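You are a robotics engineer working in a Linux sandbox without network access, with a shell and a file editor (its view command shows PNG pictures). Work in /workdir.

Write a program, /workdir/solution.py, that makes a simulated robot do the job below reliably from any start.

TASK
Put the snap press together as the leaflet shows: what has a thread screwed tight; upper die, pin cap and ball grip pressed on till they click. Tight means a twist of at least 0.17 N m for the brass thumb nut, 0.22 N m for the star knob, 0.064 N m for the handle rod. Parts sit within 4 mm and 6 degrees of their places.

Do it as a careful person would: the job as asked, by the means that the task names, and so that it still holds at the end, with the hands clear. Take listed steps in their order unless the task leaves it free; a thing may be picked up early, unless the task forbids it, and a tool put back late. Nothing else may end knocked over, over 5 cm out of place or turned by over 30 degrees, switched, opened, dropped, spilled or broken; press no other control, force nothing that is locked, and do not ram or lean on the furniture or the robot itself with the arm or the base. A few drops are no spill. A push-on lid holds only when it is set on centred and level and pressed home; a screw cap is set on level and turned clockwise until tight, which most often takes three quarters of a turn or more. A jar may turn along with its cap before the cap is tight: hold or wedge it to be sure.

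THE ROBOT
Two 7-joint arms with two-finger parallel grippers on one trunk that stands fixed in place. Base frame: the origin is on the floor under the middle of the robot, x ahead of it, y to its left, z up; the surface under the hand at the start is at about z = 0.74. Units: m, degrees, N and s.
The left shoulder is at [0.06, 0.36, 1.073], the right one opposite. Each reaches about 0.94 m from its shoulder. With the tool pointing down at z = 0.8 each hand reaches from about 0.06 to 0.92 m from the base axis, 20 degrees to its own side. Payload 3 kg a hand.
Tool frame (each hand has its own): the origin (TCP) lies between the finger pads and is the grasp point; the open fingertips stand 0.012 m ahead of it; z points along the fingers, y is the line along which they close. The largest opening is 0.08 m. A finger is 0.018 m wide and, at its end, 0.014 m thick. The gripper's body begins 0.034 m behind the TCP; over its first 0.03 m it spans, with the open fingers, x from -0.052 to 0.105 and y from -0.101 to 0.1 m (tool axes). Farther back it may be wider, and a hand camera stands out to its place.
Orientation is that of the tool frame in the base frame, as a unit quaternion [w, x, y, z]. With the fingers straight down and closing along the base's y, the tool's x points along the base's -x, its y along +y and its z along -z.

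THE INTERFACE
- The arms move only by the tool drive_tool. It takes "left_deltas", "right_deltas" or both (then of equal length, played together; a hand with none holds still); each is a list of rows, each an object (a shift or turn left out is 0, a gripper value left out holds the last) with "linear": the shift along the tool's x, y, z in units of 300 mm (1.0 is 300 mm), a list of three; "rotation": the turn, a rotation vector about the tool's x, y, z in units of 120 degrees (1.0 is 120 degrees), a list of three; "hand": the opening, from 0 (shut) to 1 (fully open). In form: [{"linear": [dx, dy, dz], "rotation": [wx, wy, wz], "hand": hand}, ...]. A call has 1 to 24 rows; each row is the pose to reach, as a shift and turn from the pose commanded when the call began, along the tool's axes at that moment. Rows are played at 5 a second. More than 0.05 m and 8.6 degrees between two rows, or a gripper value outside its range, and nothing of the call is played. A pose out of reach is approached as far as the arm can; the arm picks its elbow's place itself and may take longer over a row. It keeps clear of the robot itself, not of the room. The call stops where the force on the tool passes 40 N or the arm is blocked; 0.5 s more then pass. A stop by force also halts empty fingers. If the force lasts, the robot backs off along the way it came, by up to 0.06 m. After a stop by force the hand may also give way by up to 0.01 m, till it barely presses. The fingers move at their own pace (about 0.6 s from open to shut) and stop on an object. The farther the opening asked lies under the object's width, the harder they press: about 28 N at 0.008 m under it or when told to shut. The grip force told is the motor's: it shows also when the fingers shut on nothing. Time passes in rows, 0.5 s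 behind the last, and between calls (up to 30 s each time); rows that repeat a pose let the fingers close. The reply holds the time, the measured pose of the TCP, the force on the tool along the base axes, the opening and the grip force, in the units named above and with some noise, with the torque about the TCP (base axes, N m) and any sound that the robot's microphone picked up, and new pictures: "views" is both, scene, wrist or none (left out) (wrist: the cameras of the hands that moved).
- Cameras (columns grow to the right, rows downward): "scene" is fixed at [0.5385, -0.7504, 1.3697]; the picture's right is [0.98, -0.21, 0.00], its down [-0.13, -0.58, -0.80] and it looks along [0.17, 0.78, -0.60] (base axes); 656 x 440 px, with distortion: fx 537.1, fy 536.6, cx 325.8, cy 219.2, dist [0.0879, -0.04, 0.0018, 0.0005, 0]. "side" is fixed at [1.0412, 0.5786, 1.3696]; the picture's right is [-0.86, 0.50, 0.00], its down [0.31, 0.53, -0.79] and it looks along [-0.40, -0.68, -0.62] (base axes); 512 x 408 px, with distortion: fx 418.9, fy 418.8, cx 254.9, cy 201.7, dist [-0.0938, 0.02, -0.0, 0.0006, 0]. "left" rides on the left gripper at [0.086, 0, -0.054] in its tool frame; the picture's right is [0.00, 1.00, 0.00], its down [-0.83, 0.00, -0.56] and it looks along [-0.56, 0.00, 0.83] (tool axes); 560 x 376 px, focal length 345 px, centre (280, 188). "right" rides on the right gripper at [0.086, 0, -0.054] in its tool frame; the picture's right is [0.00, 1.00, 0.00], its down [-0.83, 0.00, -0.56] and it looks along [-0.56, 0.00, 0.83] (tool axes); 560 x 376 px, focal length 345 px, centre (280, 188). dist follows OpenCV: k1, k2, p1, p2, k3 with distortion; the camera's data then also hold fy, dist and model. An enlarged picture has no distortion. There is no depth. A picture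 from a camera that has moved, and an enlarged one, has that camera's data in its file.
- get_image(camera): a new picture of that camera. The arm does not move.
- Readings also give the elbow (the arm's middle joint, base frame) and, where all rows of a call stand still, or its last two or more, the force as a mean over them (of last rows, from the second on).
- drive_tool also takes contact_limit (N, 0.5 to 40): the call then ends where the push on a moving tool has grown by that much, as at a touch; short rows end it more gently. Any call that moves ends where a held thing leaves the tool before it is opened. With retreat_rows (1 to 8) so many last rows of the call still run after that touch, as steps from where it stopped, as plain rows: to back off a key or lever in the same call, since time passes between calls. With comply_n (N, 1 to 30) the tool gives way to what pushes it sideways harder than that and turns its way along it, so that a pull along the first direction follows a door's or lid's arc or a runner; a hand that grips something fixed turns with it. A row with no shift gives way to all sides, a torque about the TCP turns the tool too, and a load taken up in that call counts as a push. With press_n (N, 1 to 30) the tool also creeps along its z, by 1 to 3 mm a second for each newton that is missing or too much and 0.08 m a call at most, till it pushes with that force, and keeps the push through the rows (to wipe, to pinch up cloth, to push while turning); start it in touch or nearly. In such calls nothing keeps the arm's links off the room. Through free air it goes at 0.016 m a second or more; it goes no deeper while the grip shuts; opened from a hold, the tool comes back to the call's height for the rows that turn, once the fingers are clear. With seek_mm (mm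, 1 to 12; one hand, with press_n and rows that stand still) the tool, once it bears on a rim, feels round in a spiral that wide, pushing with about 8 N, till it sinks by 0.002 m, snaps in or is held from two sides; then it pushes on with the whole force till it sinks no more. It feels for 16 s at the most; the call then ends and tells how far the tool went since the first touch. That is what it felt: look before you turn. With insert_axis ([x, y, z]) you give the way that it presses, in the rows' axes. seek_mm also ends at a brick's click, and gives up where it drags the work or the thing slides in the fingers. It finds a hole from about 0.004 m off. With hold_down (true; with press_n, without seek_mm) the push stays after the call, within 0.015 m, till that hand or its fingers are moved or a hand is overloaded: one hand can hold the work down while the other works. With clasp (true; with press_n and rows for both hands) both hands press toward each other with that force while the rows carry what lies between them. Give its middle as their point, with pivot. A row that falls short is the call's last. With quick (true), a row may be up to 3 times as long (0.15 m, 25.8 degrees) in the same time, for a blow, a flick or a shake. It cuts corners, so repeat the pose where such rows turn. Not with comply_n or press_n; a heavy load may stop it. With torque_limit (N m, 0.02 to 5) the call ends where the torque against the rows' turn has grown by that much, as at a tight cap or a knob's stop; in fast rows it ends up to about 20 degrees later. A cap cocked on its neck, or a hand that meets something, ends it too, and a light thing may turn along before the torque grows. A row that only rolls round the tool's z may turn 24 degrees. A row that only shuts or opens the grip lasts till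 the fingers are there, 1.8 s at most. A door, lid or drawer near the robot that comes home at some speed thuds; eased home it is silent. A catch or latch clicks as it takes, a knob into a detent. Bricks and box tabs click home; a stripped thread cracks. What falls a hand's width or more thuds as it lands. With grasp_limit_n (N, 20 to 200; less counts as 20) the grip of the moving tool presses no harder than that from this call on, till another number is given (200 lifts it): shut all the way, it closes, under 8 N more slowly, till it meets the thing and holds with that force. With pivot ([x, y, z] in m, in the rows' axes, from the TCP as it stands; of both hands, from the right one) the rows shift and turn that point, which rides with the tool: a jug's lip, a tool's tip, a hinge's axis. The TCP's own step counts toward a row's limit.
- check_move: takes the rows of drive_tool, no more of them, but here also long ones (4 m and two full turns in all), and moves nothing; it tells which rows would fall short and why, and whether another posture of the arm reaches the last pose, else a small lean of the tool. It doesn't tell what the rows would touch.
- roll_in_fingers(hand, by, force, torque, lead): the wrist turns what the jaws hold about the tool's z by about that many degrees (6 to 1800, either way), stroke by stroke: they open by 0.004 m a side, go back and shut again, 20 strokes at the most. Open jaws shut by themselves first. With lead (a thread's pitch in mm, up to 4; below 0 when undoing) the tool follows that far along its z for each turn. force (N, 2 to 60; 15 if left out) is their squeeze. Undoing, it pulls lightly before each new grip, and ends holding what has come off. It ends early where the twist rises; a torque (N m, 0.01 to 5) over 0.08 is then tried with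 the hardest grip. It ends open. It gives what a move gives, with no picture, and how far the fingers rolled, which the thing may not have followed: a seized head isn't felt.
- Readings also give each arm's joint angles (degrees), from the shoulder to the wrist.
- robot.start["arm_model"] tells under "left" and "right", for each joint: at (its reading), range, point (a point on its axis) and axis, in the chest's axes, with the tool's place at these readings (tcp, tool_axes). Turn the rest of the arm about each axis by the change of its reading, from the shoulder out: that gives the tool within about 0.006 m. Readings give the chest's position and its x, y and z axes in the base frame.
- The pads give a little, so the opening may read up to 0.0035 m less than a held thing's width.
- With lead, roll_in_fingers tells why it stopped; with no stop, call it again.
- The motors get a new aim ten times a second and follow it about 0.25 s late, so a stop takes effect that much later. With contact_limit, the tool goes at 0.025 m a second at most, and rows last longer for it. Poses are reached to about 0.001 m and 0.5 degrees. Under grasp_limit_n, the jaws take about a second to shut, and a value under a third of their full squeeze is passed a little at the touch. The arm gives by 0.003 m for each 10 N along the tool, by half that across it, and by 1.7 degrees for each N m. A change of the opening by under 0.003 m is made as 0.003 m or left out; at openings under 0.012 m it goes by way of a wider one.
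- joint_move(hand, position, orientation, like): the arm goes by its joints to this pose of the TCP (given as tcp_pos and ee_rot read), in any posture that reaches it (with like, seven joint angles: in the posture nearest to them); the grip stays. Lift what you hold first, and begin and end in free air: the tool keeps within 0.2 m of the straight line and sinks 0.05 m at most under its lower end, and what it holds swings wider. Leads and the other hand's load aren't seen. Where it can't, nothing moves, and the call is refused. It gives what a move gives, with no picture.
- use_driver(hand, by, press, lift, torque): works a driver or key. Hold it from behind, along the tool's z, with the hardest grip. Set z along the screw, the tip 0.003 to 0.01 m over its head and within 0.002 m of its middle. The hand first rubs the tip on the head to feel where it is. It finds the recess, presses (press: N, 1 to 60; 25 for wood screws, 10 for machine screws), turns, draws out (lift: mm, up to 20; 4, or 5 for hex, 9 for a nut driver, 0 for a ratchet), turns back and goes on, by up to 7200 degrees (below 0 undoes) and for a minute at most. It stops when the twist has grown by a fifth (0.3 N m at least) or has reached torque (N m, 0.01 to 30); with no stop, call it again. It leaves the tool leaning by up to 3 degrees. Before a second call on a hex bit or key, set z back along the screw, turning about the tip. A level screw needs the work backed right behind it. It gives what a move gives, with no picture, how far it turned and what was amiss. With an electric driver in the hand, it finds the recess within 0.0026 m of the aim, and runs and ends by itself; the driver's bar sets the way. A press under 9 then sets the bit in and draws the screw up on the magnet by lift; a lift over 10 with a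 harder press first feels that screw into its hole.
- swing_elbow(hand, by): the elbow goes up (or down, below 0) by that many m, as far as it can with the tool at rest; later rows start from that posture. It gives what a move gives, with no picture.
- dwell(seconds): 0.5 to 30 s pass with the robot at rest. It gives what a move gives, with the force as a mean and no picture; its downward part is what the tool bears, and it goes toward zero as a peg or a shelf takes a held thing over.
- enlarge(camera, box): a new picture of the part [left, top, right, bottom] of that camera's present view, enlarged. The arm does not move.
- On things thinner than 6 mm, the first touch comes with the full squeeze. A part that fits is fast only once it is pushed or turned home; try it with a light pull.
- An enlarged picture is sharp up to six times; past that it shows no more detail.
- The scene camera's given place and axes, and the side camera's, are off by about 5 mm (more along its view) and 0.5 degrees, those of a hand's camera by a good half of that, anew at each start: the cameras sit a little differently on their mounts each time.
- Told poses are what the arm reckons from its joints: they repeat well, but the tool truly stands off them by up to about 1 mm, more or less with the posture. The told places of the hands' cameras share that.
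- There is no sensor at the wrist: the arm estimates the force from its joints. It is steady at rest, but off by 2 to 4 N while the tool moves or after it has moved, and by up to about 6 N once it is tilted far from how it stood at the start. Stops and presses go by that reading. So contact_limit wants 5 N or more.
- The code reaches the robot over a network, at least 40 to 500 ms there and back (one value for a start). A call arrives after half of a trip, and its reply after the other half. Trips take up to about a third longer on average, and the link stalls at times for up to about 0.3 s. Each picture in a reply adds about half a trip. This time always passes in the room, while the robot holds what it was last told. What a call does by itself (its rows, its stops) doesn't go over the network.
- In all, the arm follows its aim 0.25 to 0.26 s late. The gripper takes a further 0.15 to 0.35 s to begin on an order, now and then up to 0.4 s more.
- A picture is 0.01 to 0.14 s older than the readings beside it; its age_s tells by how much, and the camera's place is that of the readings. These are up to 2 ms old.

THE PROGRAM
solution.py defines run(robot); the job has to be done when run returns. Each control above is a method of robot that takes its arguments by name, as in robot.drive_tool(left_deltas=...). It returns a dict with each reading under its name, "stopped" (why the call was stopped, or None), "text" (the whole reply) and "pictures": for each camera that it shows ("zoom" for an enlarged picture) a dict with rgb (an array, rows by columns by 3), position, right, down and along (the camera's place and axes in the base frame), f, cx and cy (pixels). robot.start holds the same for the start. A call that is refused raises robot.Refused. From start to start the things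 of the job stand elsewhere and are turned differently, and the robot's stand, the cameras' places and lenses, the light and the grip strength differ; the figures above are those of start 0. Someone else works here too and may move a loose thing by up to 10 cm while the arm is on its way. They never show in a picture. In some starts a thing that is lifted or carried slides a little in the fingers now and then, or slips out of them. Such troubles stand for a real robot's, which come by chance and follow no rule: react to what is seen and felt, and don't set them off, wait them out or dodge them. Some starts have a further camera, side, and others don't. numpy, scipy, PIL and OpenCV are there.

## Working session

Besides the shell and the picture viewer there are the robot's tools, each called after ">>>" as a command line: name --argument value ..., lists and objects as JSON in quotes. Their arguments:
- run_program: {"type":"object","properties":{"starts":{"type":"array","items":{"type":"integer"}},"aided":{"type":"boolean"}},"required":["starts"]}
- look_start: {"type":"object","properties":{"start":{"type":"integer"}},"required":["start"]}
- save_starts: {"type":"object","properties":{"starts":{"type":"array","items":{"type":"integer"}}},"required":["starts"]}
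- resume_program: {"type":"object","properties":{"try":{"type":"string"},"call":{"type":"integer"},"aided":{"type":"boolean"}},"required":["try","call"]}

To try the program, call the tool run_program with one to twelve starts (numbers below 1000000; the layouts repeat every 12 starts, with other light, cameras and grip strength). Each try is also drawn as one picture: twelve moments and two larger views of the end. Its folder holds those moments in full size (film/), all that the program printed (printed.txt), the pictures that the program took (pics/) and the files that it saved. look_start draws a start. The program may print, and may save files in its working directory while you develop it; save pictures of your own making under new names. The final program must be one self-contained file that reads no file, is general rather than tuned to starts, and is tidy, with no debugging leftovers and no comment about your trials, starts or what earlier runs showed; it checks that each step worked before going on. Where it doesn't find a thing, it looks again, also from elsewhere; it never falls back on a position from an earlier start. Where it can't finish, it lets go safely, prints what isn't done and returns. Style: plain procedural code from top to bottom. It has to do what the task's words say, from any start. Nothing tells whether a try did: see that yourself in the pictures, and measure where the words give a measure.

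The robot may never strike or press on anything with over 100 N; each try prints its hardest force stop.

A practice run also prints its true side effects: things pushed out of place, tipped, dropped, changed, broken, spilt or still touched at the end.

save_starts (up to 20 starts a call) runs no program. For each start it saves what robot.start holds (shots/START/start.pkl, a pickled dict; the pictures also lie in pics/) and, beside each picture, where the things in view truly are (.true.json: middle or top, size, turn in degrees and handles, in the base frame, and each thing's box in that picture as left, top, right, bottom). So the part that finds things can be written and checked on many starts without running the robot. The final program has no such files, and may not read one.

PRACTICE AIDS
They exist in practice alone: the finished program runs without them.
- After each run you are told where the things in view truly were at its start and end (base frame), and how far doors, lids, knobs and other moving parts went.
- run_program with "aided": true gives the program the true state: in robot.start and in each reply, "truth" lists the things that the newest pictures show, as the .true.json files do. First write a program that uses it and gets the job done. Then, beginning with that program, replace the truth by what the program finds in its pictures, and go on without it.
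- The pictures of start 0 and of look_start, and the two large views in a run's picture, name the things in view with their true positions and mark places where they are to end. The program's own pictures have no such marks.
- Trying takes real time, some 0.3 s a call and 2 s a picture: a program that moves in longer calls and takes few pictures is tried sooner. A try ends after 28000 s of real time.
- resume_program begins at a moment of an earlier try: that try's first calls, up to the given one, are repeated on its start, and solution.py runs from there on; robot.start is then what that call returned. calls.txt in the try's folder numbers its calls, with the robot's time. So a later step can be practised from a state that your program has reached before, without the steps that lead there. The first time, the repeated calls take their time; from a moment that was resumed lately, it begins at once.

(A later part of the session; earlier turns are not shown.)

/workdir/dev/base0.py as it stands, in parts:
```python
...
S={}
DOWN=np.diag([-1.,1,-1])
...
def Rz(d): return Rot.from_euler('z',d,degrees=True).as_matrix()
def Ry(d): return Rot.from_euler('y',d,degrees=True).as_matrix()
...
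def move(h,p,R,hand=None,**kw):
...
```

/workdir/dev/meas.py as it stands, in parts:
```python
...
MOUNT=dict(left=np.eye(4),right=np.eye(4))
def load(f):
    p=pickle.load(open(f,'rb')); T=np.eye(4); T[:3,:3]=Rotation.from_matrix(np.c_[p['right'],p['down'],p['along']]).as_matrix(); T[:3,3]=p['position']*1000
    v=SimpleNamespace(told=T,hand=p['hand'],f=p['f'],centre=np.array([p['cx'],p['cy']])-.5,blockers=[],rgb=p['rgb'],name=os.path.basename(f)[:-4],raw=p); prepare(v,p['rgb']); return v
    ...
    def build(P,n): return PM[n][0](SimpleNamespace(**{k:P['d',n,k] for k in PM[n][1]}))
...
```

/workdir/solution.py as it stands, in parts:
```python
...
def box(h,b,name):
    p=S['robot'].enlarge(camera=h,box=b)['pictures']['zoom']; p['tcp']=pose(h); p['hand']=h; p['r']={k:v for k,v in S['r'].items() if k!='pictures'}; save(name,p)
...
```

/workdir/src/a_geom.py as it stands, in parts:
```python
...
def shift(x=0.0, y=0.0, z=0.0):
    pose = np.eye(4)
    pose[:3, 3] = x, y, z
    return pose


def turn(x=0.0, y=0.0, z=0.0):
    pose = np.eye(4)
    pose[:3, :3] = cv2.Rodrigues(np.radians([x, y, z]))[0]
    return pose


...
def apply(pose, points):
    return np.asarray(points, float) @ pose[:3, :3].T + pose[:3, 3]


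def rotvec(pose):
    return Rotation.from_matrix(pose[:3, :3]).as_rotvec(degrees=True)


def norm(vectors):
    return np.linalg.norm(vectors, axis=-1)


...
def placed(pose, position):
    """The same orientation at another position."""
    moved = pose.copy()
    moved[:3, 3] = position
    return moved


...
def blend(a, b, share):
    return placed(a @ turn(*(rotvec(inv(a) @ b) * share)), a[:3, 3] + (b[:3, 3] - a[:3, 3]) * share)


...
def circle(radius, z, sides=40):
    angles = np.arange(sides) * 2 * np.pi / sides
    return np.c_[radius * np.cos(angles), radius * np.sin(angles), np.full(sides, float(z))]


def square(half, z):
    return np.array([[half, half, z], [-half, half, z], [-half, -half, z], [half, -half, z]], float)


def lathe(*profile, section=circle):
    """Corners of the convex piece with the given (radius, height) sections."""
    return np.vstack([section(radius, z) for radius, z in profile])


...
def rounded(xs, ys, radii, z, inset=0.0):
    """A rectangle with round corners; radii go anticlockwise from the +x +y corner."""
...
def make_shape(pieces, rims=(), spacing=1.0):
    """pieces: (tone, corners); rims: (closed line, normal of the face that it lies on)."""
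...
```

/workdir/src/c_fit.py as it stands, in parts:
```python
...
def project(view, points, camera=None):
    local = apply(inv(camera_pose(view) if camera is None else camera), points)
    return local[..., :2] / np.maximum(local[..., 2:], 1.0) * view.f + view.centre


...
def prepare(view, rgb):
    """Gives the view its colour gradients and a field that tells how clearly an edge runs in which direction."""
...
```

View /workdir/pics/m1.png

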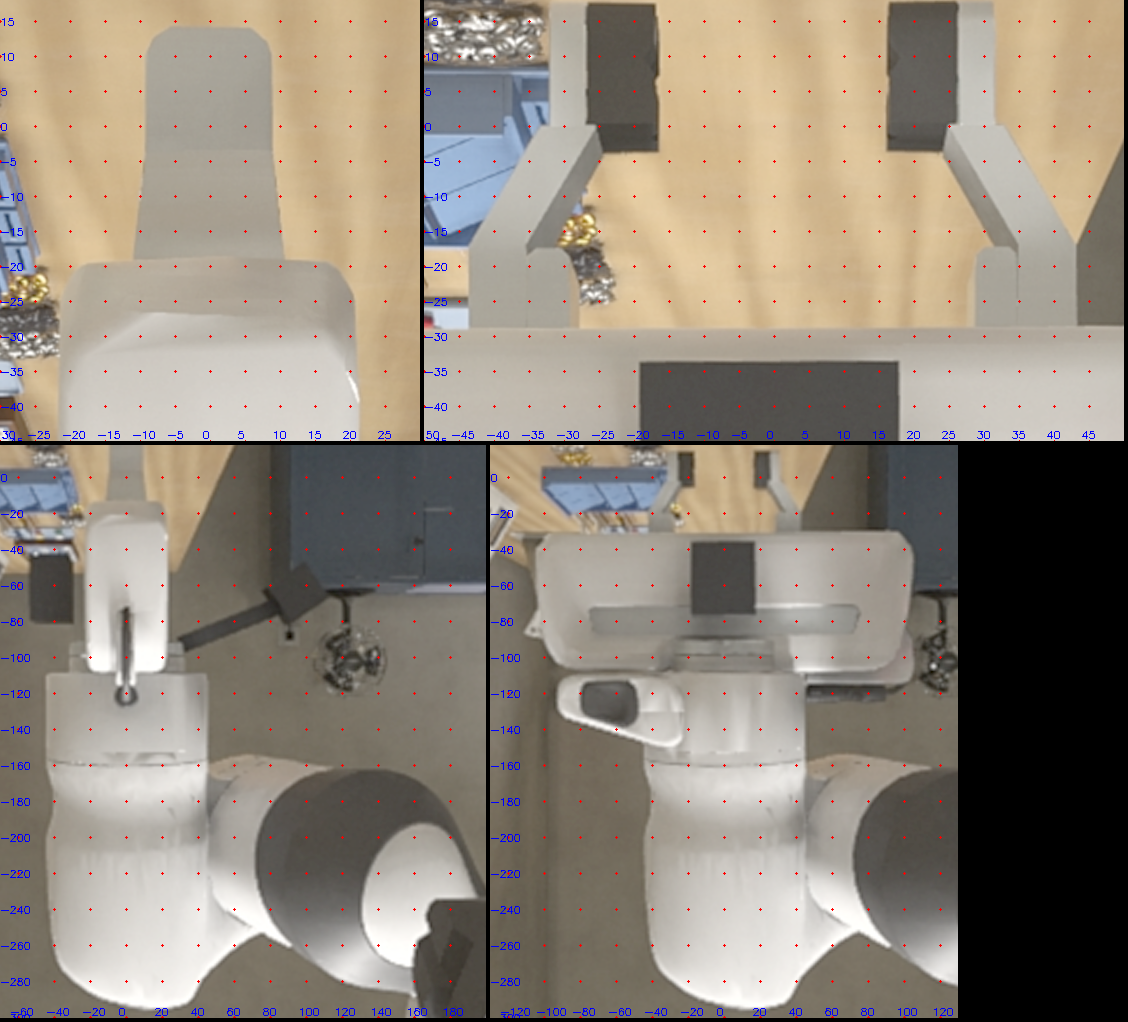

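```bash
cd /workdir; python3 - <<'E'
import json,glob,numpy as np
for s in range(12):
    T={}
    for f in glob.glob(f'shots/{s}/pics/*.true.json'):
        for t in json.load(open(f))['things']: T[(t['name'],tuple(t['centre']))]=t
    o=[]
    for (n,c),t in T.items():
        dl=np.hypot(c[0]-.06,c[1]-.36); dr=np.hypot(c[0]-.06,c[1]+.36)
        if n=='press base':
            a=np.radians(t['yaw']+90); q=np.array(c[:2])+.05*np.array([np.cos(a),np.sin(a)]); o.insert(0,'col L%.0f R%.0f |'%(1000*np.hypot(q[0]-.06,q[1]-.36),1000*np.hypot(q[0]-.06,q[1]+.36)))
        elif min(dl,dr)>.78: o.append('%s %.0f'%(n.split()[-1] if n.split()[-1]!='die' else n.split()[-2],min(dl,dr)*1000))
    print(s,*o)
E
cat dev/base0.py > solution.py; cat >> solution.py <<'E'
def run(robot):
    S['robot']=robot; S['r']=robot.start
    R=Rz(6)@Ry(-40)@DOWN
    move('right',[0.76,-0.028,0.93],R,hand=0.6)
    move('right',[0.796,-0.023,0.845],R)
    r=move('right',[0.796,-0.023,0.845],R,hand=0); print(r['right_tcp_pos'],r['right_gripper_width'],r['right_force'],r['right_joint angles'],r['right_grasp_force'])
    for k in range(6):
        d=R.T@np.array([-0.012,0,0])
        r=robot.drive_tool(right_deltas=[dict(linear=list(d*min(i,3)/3/.3)) for i in range(1,6)],contact_limit=20); print(r['stopped'],r['right_tcp_pos'],r['right_gripper_width'],r['right_force'],r['right_wrist_torque'])
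        if r['stopped']: break
    S['r']=r
    move('right',*pose('right'),hand=1)
    move('right',pose('right')[0]+[-0.05,0,0.1],R)
E
```

```text
0 col L830 R810 | lower 782 spacer 876 collar 846
1 col L798 R802 | lower 799 spacer 843 collar 862 pin 786 upper 792
2 col L803 R826 | lower 816 collar 875 ram 818 knob 789 upper 794
3 col L777 R864 | holder 875 lower 784 spacer 876 collar 870 pin 783 nut 792 upper 782
4 col L805 R803 | lower 789 spacer 852 collar 841 knob 823
5 col L822 R818 | lower 800 spacer 851 collar 809 spring 799 pin 793 knob 851 upper 795
6 col L809 R899 | holder 853 spacer 849 collar 800
7 col L828 R832 | spacer 865 collar 798 spring 789 knob 884
8 col L857 R840 | lower 814 spacer 876 collar 856 spring 796 upper 789
9 col L829 R935 | holder 781 lower 841 spacer 802 collar 881 spring 784 pin 815 upper 827
10 col L842 R824 | lower 789 spacer 875 collar 820 knob 819
11 col L811 R828 | lower 783 spacer 891 collar 823 spring 795
```

>>> run_program --starts '[0]' --aided true

```text
start 0: the program ran to its end; ended at 9 s after 6 calls; force stops 0; side effects: none; picture: runs/008_start0/film.png
truly, at the start (base frame, m): press base middle [0.747, -0.028, 0.818], turned -84.0 degrees; die holder middle [0.715, -0.159, 0.75], turned -109.0 degrees; cupped lower die middle [0.831, -0.232, 0.767], turned -100.0 degrees; cloth fence middle [0.576, -0.148, 0.745], turned -93.0 degrees; square spacer middle [0.904, 0.124, 0.757], turned -77.0 degrees; press head middle [0.612, 0.147, 0.787], turned -77.0 degrees; clamp collar middle [0.887, 0.184, 0.744], turned -87.0 degrees; return spring middle [0.801, 0.182, 0.752], turned -82.0 degrees; press ram middle [0.69, 0.293, 0.78], turned -87.0 degrees; lever block middle [0.6, 0.264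, 0.758], turned -86.0 degrees; pivot pin middle [0.815, -0.321, 0.772], turned -100.0 degrees; brass thumb nut middle [0.591, -0.042, 0.747], turned -92.0 degrees; brass thumb nut middle [0.63, -0.157, 0.747], turned -89.0 degrees; star knob middle [0.706, 0.237, 0.75], turned -72.0 degrees; brass upper die middle [0.823, -0.276, 0.769], turned -100.0 degrees; pin cap middle [0.708, -0.291, 0.747], turned -110.0 degrees
truly, at the end (base frame, m): press base middle [0.747, -0.028, 0.818], turned -84.0 degrees; die holder middle [0.715, -0.159, 0.75], turned -109.0 degrees; cupped lower die middle [0.831, -0.232, 0.767], turned -100.0 degrees; cloth fence middle [0.576, -0.148, 0.745], turned -93.0 degrees; square spacer middle [0.904, 0.124, 0.757], turned -77.0 degrees; press head middle [0.612, 0.147, 0.787], turned -77.0 degrees; clamp collar middle [0.887, 0.184, 0.744], turned -87.0 degrees; return spring middle [0.801, 0.182, 0.752], turned -82.0 degrees; press ram middle [0.69, 0.293, 0.78], turned -87.0 degrees; lever block middle [0.6, 0.264, 0.758], turned -86.0 degrees; pivot pin middle [0.815, -0.321, 0.772], turned -100.0 degrees; brass thumb nut middle [0.591, -0.042, 0.747], turned -92.0 degrees; brass thumb nut middle [0.63, -0.157, 0.747], turned -89.0 degrees; star knob middle [0.706, 0.237, 0.75], turned -72.0 degrees; brass upper die middle [0.823, -0.276, 0.769], turned -100.0 degrees; pin cap middle [0.708, -0.291, 0.747], turned -110.0 degrees
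[0.7963, -0.0233, 0.8444] 0.0199 [0.6, -4.1, 2.7] [32.2, 54.1, -12.6, 83.5, -37.2, 6.8, 58.0] 27.8
stopped in row 3 (right hand): the force on the tool changed by as much as was asked; the commanded pose now lies on the row's line, as far along as the tool got [0.7963, -0.0233, 0.8444] 0.0199 [2.3, -2.4, 0.0] [0.25, -0.47, 0.4]
```

```bash
cd /workdir; sed -i 's/contact_limit=20/contact_limit=36/; s/\[-0.012,0,0\]/[-0.02,0,0]/' solution.py; python3 - <<'E'
s=open('/workdir/solution.py').read()
s=s.replace("    S['r']=r\n","""    d=R.T@np.array([0,0,0.015])
    r=robot.drive_tool(right_deltas=[dict(linear=list(d*min(i,3)/3/.3)) for i in range(1,6)],contact_limit=30); print(r['stopped'],r['right_tcp_pos'],r['right_gripper_width'],r['right_force'],r['right_wrist_torque'])
    if not r['stopped']: r=robot.drive_tool(right_deltas=[dict(linear=list(-d*min(i,3)/3/.3)) for i in range(1,6)],contact_limit=30)
    S['r']=r
""")
open('/workdir/solution.py','w').write(s)
E
```

```text
(no output)
```

>>> run_program --starts '[0]' --aided true

```text
start 0: the program ran to its end; ended at 15 s after 10 calls; force stops 1, the hardest at 40 N; side effects: none; picture: runs/009_start0/film.png
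truly, at the start (base frame, m): press base middle [0.747, -0.028, 0.818], turned -84.0 degrees; die holder middle [0.715, -0.159, 0.75], turned -109.0 degrees; cupped lower die middle [0.831, -0.232, 0.767], turned -100.0 degrees; cloth fence middle [0.576, -0.148, 0.745], turned -93.0 degrees; square spacer middle [0.904, 0.124, 0.757], turned -77.0 degrees; press head middle [0.612, 0.147, 0.787], turned -77.0 degrees; clamp collar middle [0.887, 0.184, 0.744], turned -87.0 degrees; return spring middle [0.801, 0.182, 0.752], turned -82.0 degrees; press ram middle [0.69, 0.293, 0.78], turned -87.0 degrees; lever block middle [0.6, 0.264, 0.758], turned -86.0 degrees; pivot pin middle [0.815, -0.321, 0.772], turned -100.0 degrees; brass thumb nut middle [0.591, -0.042, 0.747], turned -92.0 degrees; brass thumb nut middle [0.63, -0.157, 0.747], turned -89.0 degrees; star knob middle [0.706, 0.237, 0.75], turned -72.0 degrees; brass upper die middle [0.823, -0.276, 0.769], turned -100.0 degrees; pin cap middle [0.708, -0.291, 0.747], turned -110.0 degrees
truly, at the end (base frame, m): press base middle [0.73, -0.029, 0.818], turned -84.0 degrees; die holder middle [0.715, -0.159, 0.75], turned -109.0 degrees; cupped lower die middle [0.831, -0.232, 0.767], turned -100.0 degrees; cloth fence middle [0.576, -0.148, 0.745], turned -93.0 degrees; square spacer middle [0.904, 0.124, 0.757], turned -77.0 degrees; press head middle [0.612, 0.147, 0.787], turned -77.0 degrees; clamp collar middle [0.887, 0.184, 0.744], turned -87.0 degrees; return spring middle [0.801, 0.182, 0.752], turned -82.0 degrees; press ram middle [0.69, 0.293, 0.78], turned -87.0 degrees; lever block middle [0.6, 0.264, 0.758], turned -86.0 degrees; pivot pin middle [0.815, -0.321, 0.772], turned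 -100.0 degrees; brass thumb nut middle [0.591, -0.042, 0.747], turned -92.0 degrees; brass thumb nut middle [0.63, -0.157, 0.747], turned -89.0 degrees; star knob middle [0.706, 0.237, 0.75], turned -72.0 degrees; brass upper die middle [0.823, -0.276, 0.769], turned -100.0 degrees; pin cap middle [0.708, -0.291, 0.747], turned -110.0 degrees
[0.7963, -0.0233, 0.8444] 0.0199 [0.6, -4.1, 2.7] [32.2, 54.1, -12.6, 83.5, -37.2, 6.8, 58.0] 27.8
None [0.7837, -0.0243, 0.8442] 0.0199 [23.5, -0.2, -1.7] [0.23, -0.11, 0.67]
None [0.7655, -0.0257, 0.8444] 0.0199 [27.6, -0.6, -0.5] [0.08, -0.14, 0.45]
stopped in row 2 (right hand): the force on the tool passed its limit at 40 N (the readings are from after the stop); the commanded pose is now the measured one [0.7637, -0.0257, 0.8443] 0.0199 [2.4, -4.1, -0.5] [0.38, -0.18, 0.19]
None [0.7633, -0.0256, 0.8451] 0.0199 [6.9, 2.7, -20.2] [0.3, -0.13, 0.34]
```

```bash
cd /workdir
cat > src/b_parts.py <<'E'


# ---------------------------------------------------------------- the kit
# Each part's frame: origin in the middle of its foot, z up as it is laid out, x toward the press's back.

SIDEWAYS = turn(x=90)
RAM_X, COLUMN_X, STUD_X, STUD_Y = -45.0, 50.0, -13.0, 52.0      # on the base
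HEAD_X, PIVOT_X, PIVOT_Z = 3.0, -9.1, 82.2                      # the head on the base; the pivot in the head
LEVER_HOLE_X, LEVER_STUD_X = 22.0, -10.0


def peg(radius, bottom, top, low_chamfer=0.0, chamfer=0.0):
    profile = [(radius - low_chamfer, bottom), (radius, bottom + low_chamfer),
               (radius, top - chamfer), (radius - chamfer, top)]
    return lathe(*dict.fromkeys(profile))


def cross_holes(x, half_width, z, radius):
    return [(apply(shift(x, s * half_width, z) @ SIDEWAYS, circle(radius, 0)), s * Y) for s in (-1, 1)]


def make_base():
    fillet = [(3, 0)] + [(16.5 + 3.3 * np.sin(a), 3.3 - 3.3 * np.cos(a)) for a in np.radians([0, 22, 45, 68, 90])]
    plate = np.vstack([rounded((-85, 85), (-85, 85), [14] * 4, z, inset) for z, inset in fillet])
    return make_shape(
        [("green", plate), ("green", peg(17.8, 19.8, 30.8) + RAM_X * X),
         ("green", lathe((24, 19.8), (18, 62.6), section=square) + COLUMN_X * X),
         ("steel", lathe((10, 62.6), (10, 131.8), (8, 133.9), section=square) + COLUMN_X * X),
         ("steel", peg(3.85, 133.9, 155.7, chamfer=1) + COLUMN_X * X)]
        + [("steel", peg(2.85, 19.8, 41.6, chamfer=0.8) + (STUD_X, y, 0)) for y in (-STUD_Y, STUD_Y)],
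        [(circle(9.8, 30.8) + RAM_X * X, Z), (box((-79.6, -68.4), (-35.1, 35.1), (19.8,))[[0, 1, 3, 2]], Z)], 2)


def make_head():
    nose, across = (RAM_X - HEAD_X) * X, (-17.95, 17.95)
    neck = np.vstack([box((-22.9,), across, (0, 34.8)), box((-38,), (-12, 12), (0, 34.8))])
    pieces = [box((-22.9, 65), across, (0, 34.8)), neck, peg(17.9, 0, 34.8) + nose, peg(15.65, 34.8, 37.7) + nose,
              box((-22.9, 3.8), across, (34.8, 69.5)), box((3.8, 7.8), (-17.7, 17.7), (34.8, 87.6)),
              box((-22.9, 3.8), (8.7, 17.95), (69.5, 94.7)), box((-22.9, 3.8), (-17.95, -8.7), (69.5, 94.7))]
    rims = [(circle(13.3, 37.7) + nose, Z), (square(10.15, 34.8) + (COLUMN_X - HEAD_X) * X, Z)]
    return make_shape([("green", p) for p in pieces], rims + cross_holes(PIVOT_X, 17.95, PIVOT_Z, 4.25), 1.2)


def make_lever():
    body = np.vstack([apply(SIDEWAYS, rounded((-33.95, 33.95), (0, 24), [6, 8, 5, 5], y)) for y in (-8, 8)])
    return make_shape([("black", body), ("steel", peg(3.95, 24, 36, chamfer=1) + LEVER_STUD_X * X)],
                      cross_holes(LEVER_HOLE_X, 8, 12, 4.25))


def make_knob():
    arc = np.radians(np.arange(-30, 31, 7.5))
    edge = np.vstack([[0, 0], (16 + 1.05 * np.cos(6 * arc))[:, None] * np.c_[np.cos(arc), np.sin(arc)]])
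    lobe = np.vstack([np.c_[edge, np.full(len(edge), z)] for z in (9.2, 20.5)])
    return make_shape([("black", peg(9, 0, 9.2))] + [("black", apply(turn(z=a), lobe)) for a in range(0, 360, 60)],
                      [(circle(4.3, 20.5), Z)])


def make_spring():
    return make_shape([("steel", lathe((10.4, 0), (11.1, 0.3), (11.4, 1), (11.4, 23), (11.1, 23.7), (10.4, 24)))])


def turned(tone, *pieces, bore=None):
    return make_shape([(tone, p) for p in pieces], [(circle(bore, pieces[-1][:, 2].max()), Z)] if bore else [], 0.7)


SHAPES = {
    "base": make_base(), "head": make_head(), "lever": make_lever(), "knob": make_knob(), "spring": make_spring(),
    "rack": make_shape([("wood", box((-22, 22), (-95, 95), (0, 25.8)))], spacing=2),
    "fence": make_shape([("steel", box((-10.9, 10.9), (-69.9, 69.9), (0, 9.9)))],
                        [(circle(3.45, 9.9) + y * Y, Z) for y in (-STUD_Y, STUD_Y)]),
    "spacer": make_shape([("black", lathe((14, 0), (14, 35), section=square))], [(square(11.45, 35), Z)]),
    "holder": turned("steel", peg(9.5, 0, 12, low_chamfer=0.9), peg(15, 12, 21.6, chamfer=0.45), bore=5.35),
    "nut": turned("brass", peg(7.6, 0, 5.5), peg(12.37, 5.5, 14.2, chamfer=0.4), bore=3.75),
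    "collar": turned("steel", peg(16.5, 0, 7.8, chamfer=0.45), bore=5.35),
    "cap": turned("black", peg(8, 0, 14, chamfer=0.5)),
    "ram": turned("steel", peg(12.5, 0, 9.9, low_chamfer=0.9), peg(7.97, 9.9, 79.9, chamfer=1.2), bore=4.7),
    "ball": turned("red", lathe(*[(16 * np.cos(a), 13.3 + 16 * np.sin(a)) for a in np.radians(range(-56, 89, 8))])),
    "lower die": turned("black", peg(4, 0, 9, low_chamfer=0.8), peg(8.5, 9, 21, chamfer=0.5)),
    "upper die": turned("brass", peg(3.5, 0, 10, low_chamfer=0.8), peg(6.5, 10, 24, chamfer=2),
                        lathe((2, 24), (1.1, 26))),
    "pin": turned("steel", peg(4, 0, 46, low_chamfer=1.5), peg(8, 46, 56, chamfer=1)),
    "rod": turned("steel", peg(7, 0, 64.8, chamfer=0.5), peg(4, 64.8, 77, chamfer=1)),
}

# The hand in its tool frame; the finger is the +y one, shut.
FINGERTIP = 12.3
PAD_OUTLINE = [(s * x, z) for s in (-1, 1) for x, z in ((8.75, -5.7), (8.7, 8.2), (7.6, 10.9), (5.2, FINGERTIP))]
FINGER = make_shape(
    [("black", np.array([(x, y, z) for x, z in PAD_OUTLINE for y in (0, 9.8)])),
     ("steel", np.array([(x, y, z) for x, z in PAD_OUTLINE for y in (9.95, 14.9)])),
     ("steel", np.vstack([box((-8.8, 8.8), (9, 14.9), (-5.7,)), box((-10.3, 10.3), (18.5, 26.5), (-23,))])),
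     ("steel", box((-10.5, 10.5), (12.5, 26.5), (-34, -23)))], spacing=0.5)
HAND = make_shape(
    [("steel", np.vstack([box((-20, 20), (-102, 102), (-34,)), box((-30, 30), (-104, 104), (-108,))])),
     ("black", box((-52, -20), (-22, 22), (-86, -42))),
     ("black", apply(shift(95, 0, -65) @ turn(y=-34), box((-14, 14), (-17, 17), (-13, 13)))),
     ("black", np.vstack([box((28,), (-8, 8), (-103, -90)), box((85,), (-8, 8), (-78, -64))])),
     ("steel", np.vstack([circle(98, z, 12) for z in (-112, -150)])),
     ("steel", np.vstack([circle(50, z, 12) for z in (-108, -295)]))], spacing=4)


def fingers(tool, width):
    return [(FINGER, tool @ turn(z=a) @ shift(y=width / 2)) for a in (0, 180)]
E
cat > src/d_arm.py <<'E'


# ---------------------------------------------------------------- moving the arms

HANDS = ("left", "right")
SIDE = {"left": 1, "right": -1}
OTHER = {"left": "right", "right": "left"}
DOWN = turn(y=180)
CAMERA = shift(86.2, 0, -54.35) @ turn(y=-34.2) @ turn(z=90)    # where it is told to be on the tool
MOUNT = {}      # hand -> the camera's true pose in its told one
ARMS = {}       # hand -> readings, and the commanded pose as aim
JOB = SimpleNamespace()


class Trouble(Exception):
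    """A step did not work."""


def read(reply):
    for hand, arm in ARMS.items():
        if hand + "_tcp_pos" in reply:
            arm.pose = shift(*(1000 * np.array(reply[hand + "_tcp_pos"]) + arm.bias))
            arm.pose[:3, :3] = Rotation.from_quat(np.roll(reply[hand + "_ee_rot"], -1)).as_matrix()
            arm.width = 1000 * reply[hand + "_gripper_width"]
            arm.force, arm.torque = np.array(reply[hand + "_force"]), np.array(reply[hand + "_wrist_torque"])
    return reply


def told_pose(picture):
    pose = shift(*(1000 * np.asarray(picture["position"])))
    pose[:3, :3] = Rotation.from_matrix(np.c_[picture["right"], picture["down"], picture["along"]]).as_matrix()
    return pose


def wake(robot):
    JOB.robot = robot
    for hand in HANDS:
        tool = told_pose(robot.start["pictures"][hand]) @ inv(CAMERA)
        shoulder = np.add(robot.start["chest position"], robot.start["arm_model"][hand]["point"][0])
        ARMS[hand] = SimpleNamespace(bias=tool[:3, 3] - 1000 * np.array(robot.start[hand + "_tcp_pos"]),
                                     aim=tool, shoulder=1000 * shoulder, holds=None, grip=None)
        MOUNT[hand] = np.eye(4)
    read(robot.start)


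def play(poses, openings=None, **options):
    """One call of drive_tool: poses maps a hand to its rows' poses, openings (one a row) go to the first hand."""
    rows = {}
    for hand, path in poses.items():
        steps = [inv(ARMS[hand].aim) @ pose for pose in path]
        rows[hand + "_deltas"] = [{"linear": (s[:3, 3] / 300).tolist(), "rotation": (rotvec(s) / 120).tolist()}
                                  for s in steps]
    for row, opening in zip(next(iter(rows.values())), openings or []):
        row["hand"] = float(np.clip(opening / 80, 0, 1))
    reply = read(JOB.robot.drive_tool(**rows, **options))
    for hand, path in poses.items():
        gave_way = reply["stopped"] or {"press_n", "comply_n"} & set(options) or "commanded pose" in reply["text"]
        ARMS[hand].aim = ARMS[hand].pose if gave_way else path[-1]
    return reply


def rows_along(start, waypoints, pace=45.0):
    """Poses along straight legs, at most pace apart, that start and end softly."""
    corners = [start, *waypoints]
    legs = [max(norm(b[:3, 3] - a[:3, 3]) / pace, norm(rotvec(inv(a) @ b)) / 8.3, 1e-6)
            for a, b in zip(corners, corners[1:])]
    poses = []
    for k, leg in enumerate(legs):
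        soft_start, soft_end = k == 0 and leg > 0.6, k == len(legs) - 1 and leg > 0.6
        full = max(0 if soft_start or soft_end else 1, int(np.ceil(leg - 0.5 * soft_start - 0.4 * soft_end)))
        shares = np.cumsum([0.5] * soft_start + [1] * full + [0.4] * soft_end)
        poses += [blend(corners[k], corners[k + 1], share / shares[-1]) for share in shares]
    return poses


def move_both(routes, opening=None, pace=45.0, rest=0, **options):
    """Moves hands along their routes together, then rests for some rows; stops at the first stop."""
    paths = {hand: rows_along(ARMS[hand].aim, route, pace) for hand, route in routes.items()}
    count = max(map(len, paths.values())) + rest
    for first in range(0, count, 24):
        rows = range(first, min(first + 24, count))
        reply = play({hand: [path[min(k, len(path) - 1)] for k in rows] for hand, path in paths.items()},
                     None if opening is None else [opening] * len(rows), **options)
        if reply["stopped"]:
            break
    return reply


def move(hand, *route, **options):
    return move_both({hand: route}, **options)


def blank_view(hand, tool=None):
    """The geometry of the hand camera's whole picture at that pose of the tool."""
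    picture = JOB.robot.start["pictures"][hand]
    return SimpleNamespace(hand=hand, told=(ARMS[hand].pose if tool is None else tool) @ CAMERA, f=picture["f"],
                           centre=np.array([picture["cx"], picture["cy"]]) - 0.5, image=picture["rgb"], blockers=[])


def photograph(hand, points=None):
    """A new view from the hand's camera, enlarged round the given points."""
    view = blank_view(hand)
    if points is None:
        picture = JOB.robot.get_image(camera=hand)["pictures"][hand]
    else:
        size = np.array(view.image.shape[1::-1])
        pixels = np.clip(project(view, points), 0, size)
        half = size / 2 * np.clip((np.ptp(pixels, axis=0) / size).max(), 1 / 6, 1)
        middle = np.clip((pixels.min(0) + pixels.max(0)) / 2, half, size - half)
        frame = np.round(np.r_[middle - half, middle + half]).astype(int).tolist()
        picture = JOB.robot.enlarge(camera=hand, box=frame)["pictures"]["zoom"]
    view.told, view.f, view.centre = told_pose(picture), picture["f"], np.array([picture["cx"], picture["cy"]]) - 0.5
    view.tool, view.width = view.told @ inv(CAMERA), ARMS[hand].width
    other = ARMS[OTHER[hand]]
    view.blockers = fingers(view.tool, view.width) + fingers(other.pose, other.width) + [(HAND, other.pose)]
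    prepare(view, picture["rgb"])
    return view
E
cat > dev/hooks.py <<'E'


# ---- development hooks
import pickle, time
np.set_printoptions(precision=2, suppress=True, linewidth=170)
_photograph = photograph
_N = [0]
def photograph(hand, points=None, name=None):
    v = _photograph(hand, points)
    _N[0] += 1
    o = ARMS[OTHER[hand]]
    v.name = name or 'p%03d' % _N[0]
    pickle.dump(dict(hand=hand, told=v.told, f=v.f, centre=v.centre, width=v.width, other=(o.pose, o.width), mount=dict(MOUNT),
                     png=cv2.imencode('.png', v.image.astype(np.uint8)[:, :, ::-1])[1]), open(v.name + '.view', 'wb'))
    return v
def six(T): return np.r_[T[:3, 3], rotvec(T)]
def extra(r):
    return ' | '.join(l for l in r['text'].split('\n') if not l.startswith(('left_', 'right_', 'chest', 'time_s')) and 'joints allow' not in l)
E
cat > dev/build.sh <<'E'
#!/bin/bash
cd /workdir; cat src/*.py "$@" > solution.py; python3 -m py_compile solution.py
E
chmod +x dev/build.sh; cat > /tmp/e.py <<'E'
def show(tag,r,h):
    a=ARMS[h]; print(tag,'t',r.get('time_s'),'err',six(placed(a.pose@inv(a.aim),a.pose[:3,3]-a.aim[:3,3])),'w',a.width,'F',a.force,r[h+'_grasp_force'],extra(r))
def run(robot):
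    wake(robot); h='right'
    G=shift(830,-232.5,782)@turn(z=10)@turn(y=-25)@DOWN@shift(z=-3)@shift(x=2)
    r=move(h,shift(z=40)@G,opening=35); show('hover',r,h)
    for k in range(2): show('dwell',read(robot.dwell(seconds=.5)),h)
    for d in [(.3,0,0),(.3,0,0),(0,.3,0),(0,-.6,0),(-.6,0,.3)]: show('step',move(h,shift(*d)@ARMS[h].aim),h)
    show('down',move(h,G,pace=15),h)
    show('shut',move(h,G,opening=0),h)
    photograph(h,apply(G,box((-15,15),(-15,15),(-5,30))),'die0')
    show('up',move(h,shift(z=50)@G),h)
    photograph(h,apply(ARMS[h].pose,box((-15,15),(-15,15),(-5,30))),'die1')
    R=shift(600,-10,980)@turn(z=90)@turn(y=-90)@DOWN
    L=shift(600,60,980)@turn(x=-90)@DOWN
    d=inv(ARMS[h].aim)@R
    print(robot.check_move(right_deltas=[dict(linear=list(d[:3,3]/300),rotation=list(rotvec(d)/120)),dict(linear=[-1,0,0])]))
    r=move_both({'right':[R],'left':[L]}); show('face',r,h); show('face',r,'left'); print(r['left_joint angles'],r['right_joint angles'])
    move('left',L,opening=30)
    photograph('left',apply(ARMS[h].pose,box((-15,15),(-15,15),(-5,30))),'die2')
    photograph('left',None,'die3')
    for y in [40,30,24]:
        show('near',move('left',placed(L,(600,y,980))),'left')
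    move('left',ARMS['left'].aim,opening=50)
    for y in [18,14,8]:
        show('near',move('left',placed(L,(600,y,980))),'left')
    photograph('left',None,'die4')
    move('left',placed(L,(600,100,980))); move('right',R@turn(z=-90)); photograph('left',None,'die5'); move('right',R,R@turn(z=80)); photograph('left',None,'die6')
E
dev/build.sh dev/hooks.py /tmp/e.py; cat > dev/lib.py <<'E'
import glob,os,sys,pickle,time
for _f in sorted(glob.glob('/workdir/src/*.py')): exec(compile(open(_f).read(),_f,'exec'))
np.set_printoptions(precision=2,suppress=True,linewidth=170)
MOUNT.update(left=np.eye(4),right=np.eye(4))
def six(T): return np.r_[T[:3,3],rotvec(T)]
def load(f,mount=True):
    d=pickle.load(open(f,'rb'))
    v=SimpleNamespace(hand=d['hand'],told=d['told'],f=d['f'],centre=d['centre'],width=d['width'],name=os.path.basename(f)[:-5]); v.tool=v.told@inv(CAMERA)
    if mount: MOUNT.update(d['mount'])
    v.other=d['other']; v.blockers=fingers(v.tool,v.width)+fingers(*d['other'])+[(HAND,d['other'][0])]
    prepare(v,cv2.imdecode(d['png'],1)[:,:,::-1]); return v
def draw(v,px=(),text=''):
    im=(255*(v.image[:,:,::-1]/255.)**.6).astype(np.uint8).copy()
    for u in px: cv2.circle(im,(int(round(u[0])),int(round(u[1]))),1 if len(px)<500 else 0,(0,0,255),-1)
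    im=im[::-1,::-1].copy(); cv2.putText(im,v.name+' '+text,(3,14),0,.5,(0,255,255)); return im
def mont(ims,cols,out='/workdir/pics/m1.png',sc=1):
    ims=[cv2.resize(i,(int(560*sc),int(376*sc)),interpolation=cv2.INTER_AREA) for i in ims]
    while len(ims)%cols: ims.append(ims[0]*0)
    cv2.imwrite(out,np.vstack([np.hstack(ims[i:i+cols]) for i in range(0,len(ims),cols)]))
def last(): return sorted(glob.glob('/workdir/runs/*'))[-1]
E
time python3 dev/lib.py
```

```text
real	0m0.754s
user	0m1.096s
sys	0m0.138s
```

>>> run_program --starts '[0]' --aided true

```text
start 0: the program crashed; ended at 0 s after 0 calls; force stops 0; side effects: none; picture: runs/010_start0/film.png
truly, at the start (base frame, m): press base middle [0.747, -0.028, 0.818], turned -84.0 degrees; die holder middle [0.715, -0.159, 0.75], turned -109.0 degrees; cupped lower die middle [0.831, -0.232, 0.767], turned -100.0 degrees; cloth fence middle [0.576, -0.148, 0.745], turned -93.0 degrees; square spacer middle [0.904, 0.124, 0.757], turned -77.0 degrees; press head middle [0.612, 0.147, 0.787], turned -77.0 degrees; clamp collar middle [0.887, 0.184, 0.744], turned -87.0 degrees; return spring middle [0.801, 0.182, 0.752], turned -82.0 degrees; press ram middle [0.69, 0.293, 0.78], turned -87.0 degrees; lever block middle [0.6, 0.264, 0.758], turned -86.0 degrees; pivot pin middle [0.815, -0.321, 0.772], turned -100.0 degrees; brass thumb nut middle [0.591, -0.042, 0.747], turned -92.0 degrees; brass thumb nut middle [0.63, -0.157, 0.747], turned -89.0 degrees; star knob middle [0.706, 0.237, 0.75], turned -72.0 degrees; brass upper die middle [0.823, -0.276, 0.769], turned -100.0 degrees; pin cap middle [0.708, -0.291, 0.747], turned -110.0 degrees
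truly, at the end (base frame, m): press base middle [0.747, -0.028, 0.818], turned -84.0 degrees; die holder middle [0.715, -0.159, 0.75], turned -109.0 degrees; cupped lower die middle [0.831, -0.232, 0.767], turned -100.0 degrees; cloth fence middle [0.576, -0.148, 0.745], turned -93.0 degrees; square spacer middle [0.904, 0.124, 0.757], turned -77.0 degrees; press head middle [0.612, 0.147, 0.787], turned -77.0 degrees; clamp collar middle [0.887, 0.184, 0.744], turned -87.0 degrees; return spring middle [0.801, 0.182, 0.752], turned -82.0 degrees; press ram middle [0.69, 0.293, 0.78], turned -87.0 degrees; lever block middle [0.6, 0.264, 0.758], turned -86.0 degrees; pivot pin middle [0.815, -0.321, 0.772], turned -100.0 degrees; brass thumb nut middle [0.591, -0.042, 0.747], turned -92.0 degrees; brass thumb nut middle [0.63, -0.157, 0.747], turned -89.0 degrees; star knob middle [0.706, 0.237, 0.75], turned -72.0 degrees; brass upper die middle [0.823, -0.276, 0.769], turned -100.0 degrees; pin cap middle [0.708, -0.291, 0.747], turned -110.0 degrees
Traceback (most recent call last):
  File "solution.py", line 484, in run
    r=move(h,shift(z=40)@G,opening=35); show('hover',r,h)
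  File "solution.py", line 433, in move
    return move_both({hand: route}, **options)
  File "solution.py", line 421, in move_both
    paths = {hand: rows_along(ARMS[hand].aim, route, pace) for hand, route in routes.items()}
                   ~~~~~~~~~~^^^^^^^^^^^^^^^^^^^^^^^^^^^^^
  File "solution.py", line 414, in rows_along
    shares = np.cumsum([0.5] * soft_start + [1] * full + [0.4] * soft_end)
                       ~~~~~~^~~~~~~~~~~~
TypeError: can't multiply sequence by non-int of type 'numpy.bool'
```

```bash
cd /workdir; python3 -c "
exec(open('dev/lib.py').read())
mont([draw(load(f)) for f in sorted(glob.glob(last()+'/*.view'))],4,sc=.75)"; head -c 1500 $(ls -d runs/* | tail -1)/printed.txt
```

```text
Traceback (most recent call last):
  File "solution.py", line 484, in run
    r=move(h,shift(z=40)@G,opening=35); show('hover',r,h)
  File "solution.py", line 433, in move
    return move_both({hand: route}, **options)
  File "solution.py", line 421, in move_both
    paths = {hand: rows_along(ARMS[hand].aim, route, pace) for hand, route in routes.items()}
                   ~~~~~~~~~~^^^^^^^^^^^^^^^^^^^^^^^^^^^^^
  File "solution.py", line 414, in rows_along
    shares = np.cumsum([0.5] * soft_start + [1] * full + [0.4] * soft_end)
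                       ~~~~~~^~~~~~~~~~~~
TypeError: can't multiply sequence by non-int of type 'numpy.bool'Traceback (most recent call last):
  File "<string>", line 3, in <module>
    mont([draw(load(f)) for f in sorted(glob.glob(last()+'/*.view'))],4,sc=.75)
    ~~~~^^^^^^^^^^^^^^^^^^^^^^^^^^^^^^^^^^^^^^^^^^^^^^^^^^^^^^^^^^^^^^^^^^^^^^^
  File "<string>", line 19, in mont
    return _nx.concatenate(arrs, 0, dtype=dtype, casting=casting)
           ~~~~~~~~~~~~~~~^^^^^^^^^^^^^^^^^^^^^^^^^^^^^^^^^^^^^^^
ValueError: need at least one array to concatenate
```

```bash
cd /workdir; sed -i 's/soft_start, soft_end = k == 0 and leg > 0.6, k == len(legs) - 1 and leg > 0.6/soft_start, soft_end = int(k == 0 and leg > 0.6), int(k == len(legs) - 1 and leg > 0.6)/' src/d_arm.py; sed -i 's/R=shift(600,-10,980)@turn(z=90)@turn(y=-90)@DOWN/R=shift(600,-10,980)@turn(y=90)@turn(x=90)@DOWN/' /tmp/e.py; dev/build.sh dev/hooks.py /tmp/e.py
```

```text
(no output)
```

>>> run_program --starts '[0]' --aided true

```text
start 0: the program ran to its end; ended at 35 s after 31 calls; force stops 0; side effects: sp lower die is still touched; picture: runs/011_start0/film.png
truly, at the start (base frame, m): press base middle [0.747, -0.028, 0.818], turned -84.0 degrees; die holder middle [0.715, -0.159, 0.75], turned -109.0 degrees; cupped lower die middle [0.831, -0.232, 0.767], turned -100.0 degrees; cloth fence middle [0.576, -0.148, 0.745], turned -93.0 degrees; square spacer middle [0.904, 0.124, 0.757], turned -77.0 degrees; press head middle [0.612, 0.147, 0.787], turned -77.0 degrees; clamp collar middle [0.887, 0.184, 0.744], turned -87.0 degrees; return spring middle [0.801, 0.182, 0.752], turned -82.0 degrees; press ram middle [0.69, 0.293, 0.78], turned -87.0 degrees; lever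 block middle [0.6, 0.264, 0.758], turned -86.0 degrees; pivot pin middle [0.815, -0.321, 0.772], turned -100.0 degrees; brass thumb nut middle [0.591, -0.042, 0.747], turned -92.0 degrees; brass thumb nut middle [0.63, -0.157, 0.747], turned -89.0 degrees; star knob middle [0.706, 0.237, 0.75], turned -72.0 degrees; brass upper die middle [0.823, -0.276, 0.769], turned -100.0 degrees; pin cap middle [0.708, -0.291, 0.747], turned -110.0 degrees
truly, at the end (base frame, m): press base middle [0.747, -0.028, 0.818], turned -84.0 degrees; die holder middle [0.715, -0.159, 0.75], turned -109.0 degrees; cupped lower die middle [0.607, 0.008, 0.982], turned -53.0 degrees; cloth fence middle [0.576, -0.148, 0.745], turned -93.0 degrees; square spacer middle [0.904, 0.124, 0.757], turned -77.0 degrees; press head middle [0.612, 0.147, 0.787], turned -77.0 degrees; clamp collar middle [0.887, 0.184, 0.744], turned -87.0 degrees; return spring middle [0.801, 0.182, 0.752], turned -82.0 degrees; press ram middle [0.69, 0.293, 0.78], turned -87.0 degrees; lever block middle [0.6, 0.264, 0.758], turned -86.0 degrees; pivot pin middle [0.815, -0.321, 0.772], turned -100.0 degrees; brass thumb nut middle [0.591, -0.042, 0.747], turned -92.0 degrees; brass thumb nut middle [0.63, -0.157, 0.747], turned -89.0 degrees; star knob middle [0.706, 0.237, 0.75], turned -72.0 degrees; brass upper die middle [0.823, -0.276, 0.769], turned -100.0 degrees; pin cap middle [0.708, -0.291, 0.747], turned -110.0 degrees
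': 'square spacer', 'centre': [0.904, 0.124, 0.757], 'size': [0.028, 0.028, 0.035], 'yaw': -77.0, 'tilt': 0, 'foot_top_z': [0.74, 0.775]}, {'name': 'press head', 'centre': [0.612, 0.147, 0.787], 'size': [0.036, 0.131, 0.095], 'yaw': -77.0, 'tilt': 0, 'foot_top_z': [0.74, 0.835]}, {'name': 'clamp collar', 'centre': [0.887, 0.184, 0.744], 'size': [0.033, 0.033, 0.008], 'yaw': -87.0, 'tilt': 0, 'foot_top_z': [0.74, 0.748]}, {'name': 'return spring', 'centre': [0.801, 0.182, 0.752], 'size': [0.024, 0.024, 0.025], 'yaw': -82.0, 'tilt': 0, 'foot_top_z': [0.74, 0.765]}, {'name': 'press ram', 'centre': [0.69, 0.293, 0.78], 'size': [0.025, 0.025, 0.08], 'yaw': -87.0, 'tilt': 0, 'foot_top_z': [0.74, 0.82]}, {'name': 'lever block', 'centre': [0.6, 0.264, 0.758], 'size': [0.016, 0.067, 0.036], 'yaw': -86.0, 'tilt': 0, 'foot_top_z': [0.74, 0.776]}, {'name': 'pivot pin', 'centre': [0.815, -0.321, 0.772], 'size': [0.016, 0.016, 0.056], 'yaw': -100.0, 'tilt': 180, 'foot_top_z': [0.744, 0.8]}, {'name': 'brass thumb nut', 'centre': [0.591, -0.042, 0.747], 'size': [0.025, 0.025, 0.014], 'yaw': -92.0, 'tilt': 0, 'foot_top_z': [0.74, 0.754]}, {'name': 'brass thumb nut', 'centre': [0.63, -0.157, 0.747], 'size': [0.025, 0.025, 0.014], 'yaw': -89.0, 'tilt': 0, 'foot_top_z': [0.74, 0.754]}, {'name': 'star knob', 'centre': [0.706, 0.237, 0.75], 'size': [0.034, 0.034, 0.021], 'yaw': -72.0, 'tilt': 0, 'foot_top_z': [0.74, 0.761]}, {'name': 'brass upper die', 'centre': [0.823, -0.276, 0.769], 'size': [0.013, 0.013, 0.026], 'yaw': -100.0, 'tilt': 0, 'foot_top_z': [0.756, 0.782]}, {'name': 'pin cap', 'centre': [0.708, -0.291, 0.747], 'size': [0.016, 0.016, 0.014], 'yaw': -110.0, 'tilt': 0, 'foot_top_z': [0.74, 0.754]}], 'pictures': {}}
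face t 17.3 err [-0.21 -0.41 -0.06 -0.11 -0.   -0.11] w 15.6 F [-1.7 -3.4 -2.9] 28.7 
face t 17.3 err [-0.07  0.23 -0.21  0.08 -0.16  0.32] w 80.0 F [ 1.2 -0.5  4.6] 0.1 
[-3.0, 26.7, 15.2, 119.3, 95.2, 78.2, -56.4] [-24.8, 37.6, 46.7, 116.1, 87.3, 59.7, 33.2]
near t 20.1 err [-0.17  0.13 -0.11  0.16 -0.   -0.16] w 30.4 F [ 0.3 -0.9  5.8] 0.0 
near t 20.9 err [ 0.03  0.43 -0.71  0.16 -0.08 -0.08] w 30.4 F [ 1.7 -1.3  5.8] 0.1 
near t 21.6 err [ 0.33  0.13 -0.51  0.16 -0.   -0.16] w 30.4 F [1.8 0.1 5.2] 0.0 
near t 23.6 err [-0.47 -0.37 -0.81  0.16 -0.   -0.16] w 50.3 F [1.3 0.5 5. ] 0.1 
near t 24.5 err [ 0.03 -0.47 -0.51  0.16 -0.   -0.16] w 50.3 F [ 1.9 -0.5  4.6] 0.0 
near t 25.3 err [-0.37  0.13 -0.51  0.16 -0.   -0.16] w 50.3 F [ 1.1 -0.8  4.8] 0.1
```

```bash
cd /workdir; python3 -c "
exec(open('dev/lib.py').read())
mont([draw(load(f)) for f in sorted(glob.glob(last()+'/*.view'))],4,sc=.75)"; head -c 1500 $(ls -d runs/* | tail -1)/printed.txt
```

```text
hover t 2.5 err [-0.58 -0.27 -0.14 -0.03 -0.06  0.22] w 34.7 F [-0.4 -1.5 -0.6] 0.1 
dwell t 3.6 err [-0.68 -0.47 -0.14 -0.02 -0.17  0.22] w 34.7 F [-0.7 -2.3 -1. ] 0.0 
dwell t 4.7 err [-0.68 -0.47 -0.04 -0.02 -0.17  0.22] w 34.7 F [-0.7 -2.3 -1. ] 0.0 
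step t 5.5 err [-0.98 -0.47 -0.04 -0.02 -0.17  0.22] w 34.7 F [-0.7 -2.3 -1. ] 0.0 
step t 6.3 err [-0.48 -0.17  0.06 -0.02 -0.17  0.22] w 34.7 F [-1.3 -3.9 -0.6] 0.0 
step t 7.2 err [-0.48 -0.47  0.06 -0.02 -0.17  0.22] w 34.7 F [-1.3 -4.  -0.6] 0.0 
step t 8.0 err [-0.48  0.13  0.06 -0.02 -0.17  0.22] w 34.7 F [-1.3 -4.  -0.6] 0.1 
step t 8.8 err [ 0.12  0.13 -0.24 -0.02 -0.17  0.22] w 34.7 F [-1.2 -4.  -0.6] 0.1 
down t 10.2 err [-0.08 -0.07  0.16 -0.03 -0.06  0.22] w 34.7 F [-0.5 -1.1 -1.4] 0.0 
shut t 11.4 err [-0.08  0.03  0.56 -0.03 -0.06  0.22] w 15.6 F [-0.8 -1.  -0.6] 27.2 
up t 12.8 err [-0.08 -0.87 -0.24 -0.03 -0.06  0.22] w 15.6 F [-0.5 -1.3 -2.4] 28.6 
{'stopped': None, 'text': 'right hand would fall short: row 2 (row 2: the arm is stretched; short by 0.294 m and 78.0 degrees; no clear posture reaches the last pose from here)', 'right hand would fall short': 'row 2 (row 2: the arm is stretched; short by 0.294 m and 78.0 degrees; no clear posture reaches the last pose from here)', 'truth': [{'name': 'press base', 'centre': [0.747, -0.028, 0.818], 'size': [0.166, 0.166, 0.156], 'yaw': -84.0, 'tilt': 0, 'foot_top_z': [0.74, 0.896]}, {'name': 'die holder', 'centre': [0.715, -0.159, 0.75], 'size': [0.03, 0.03, 0.021]
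```

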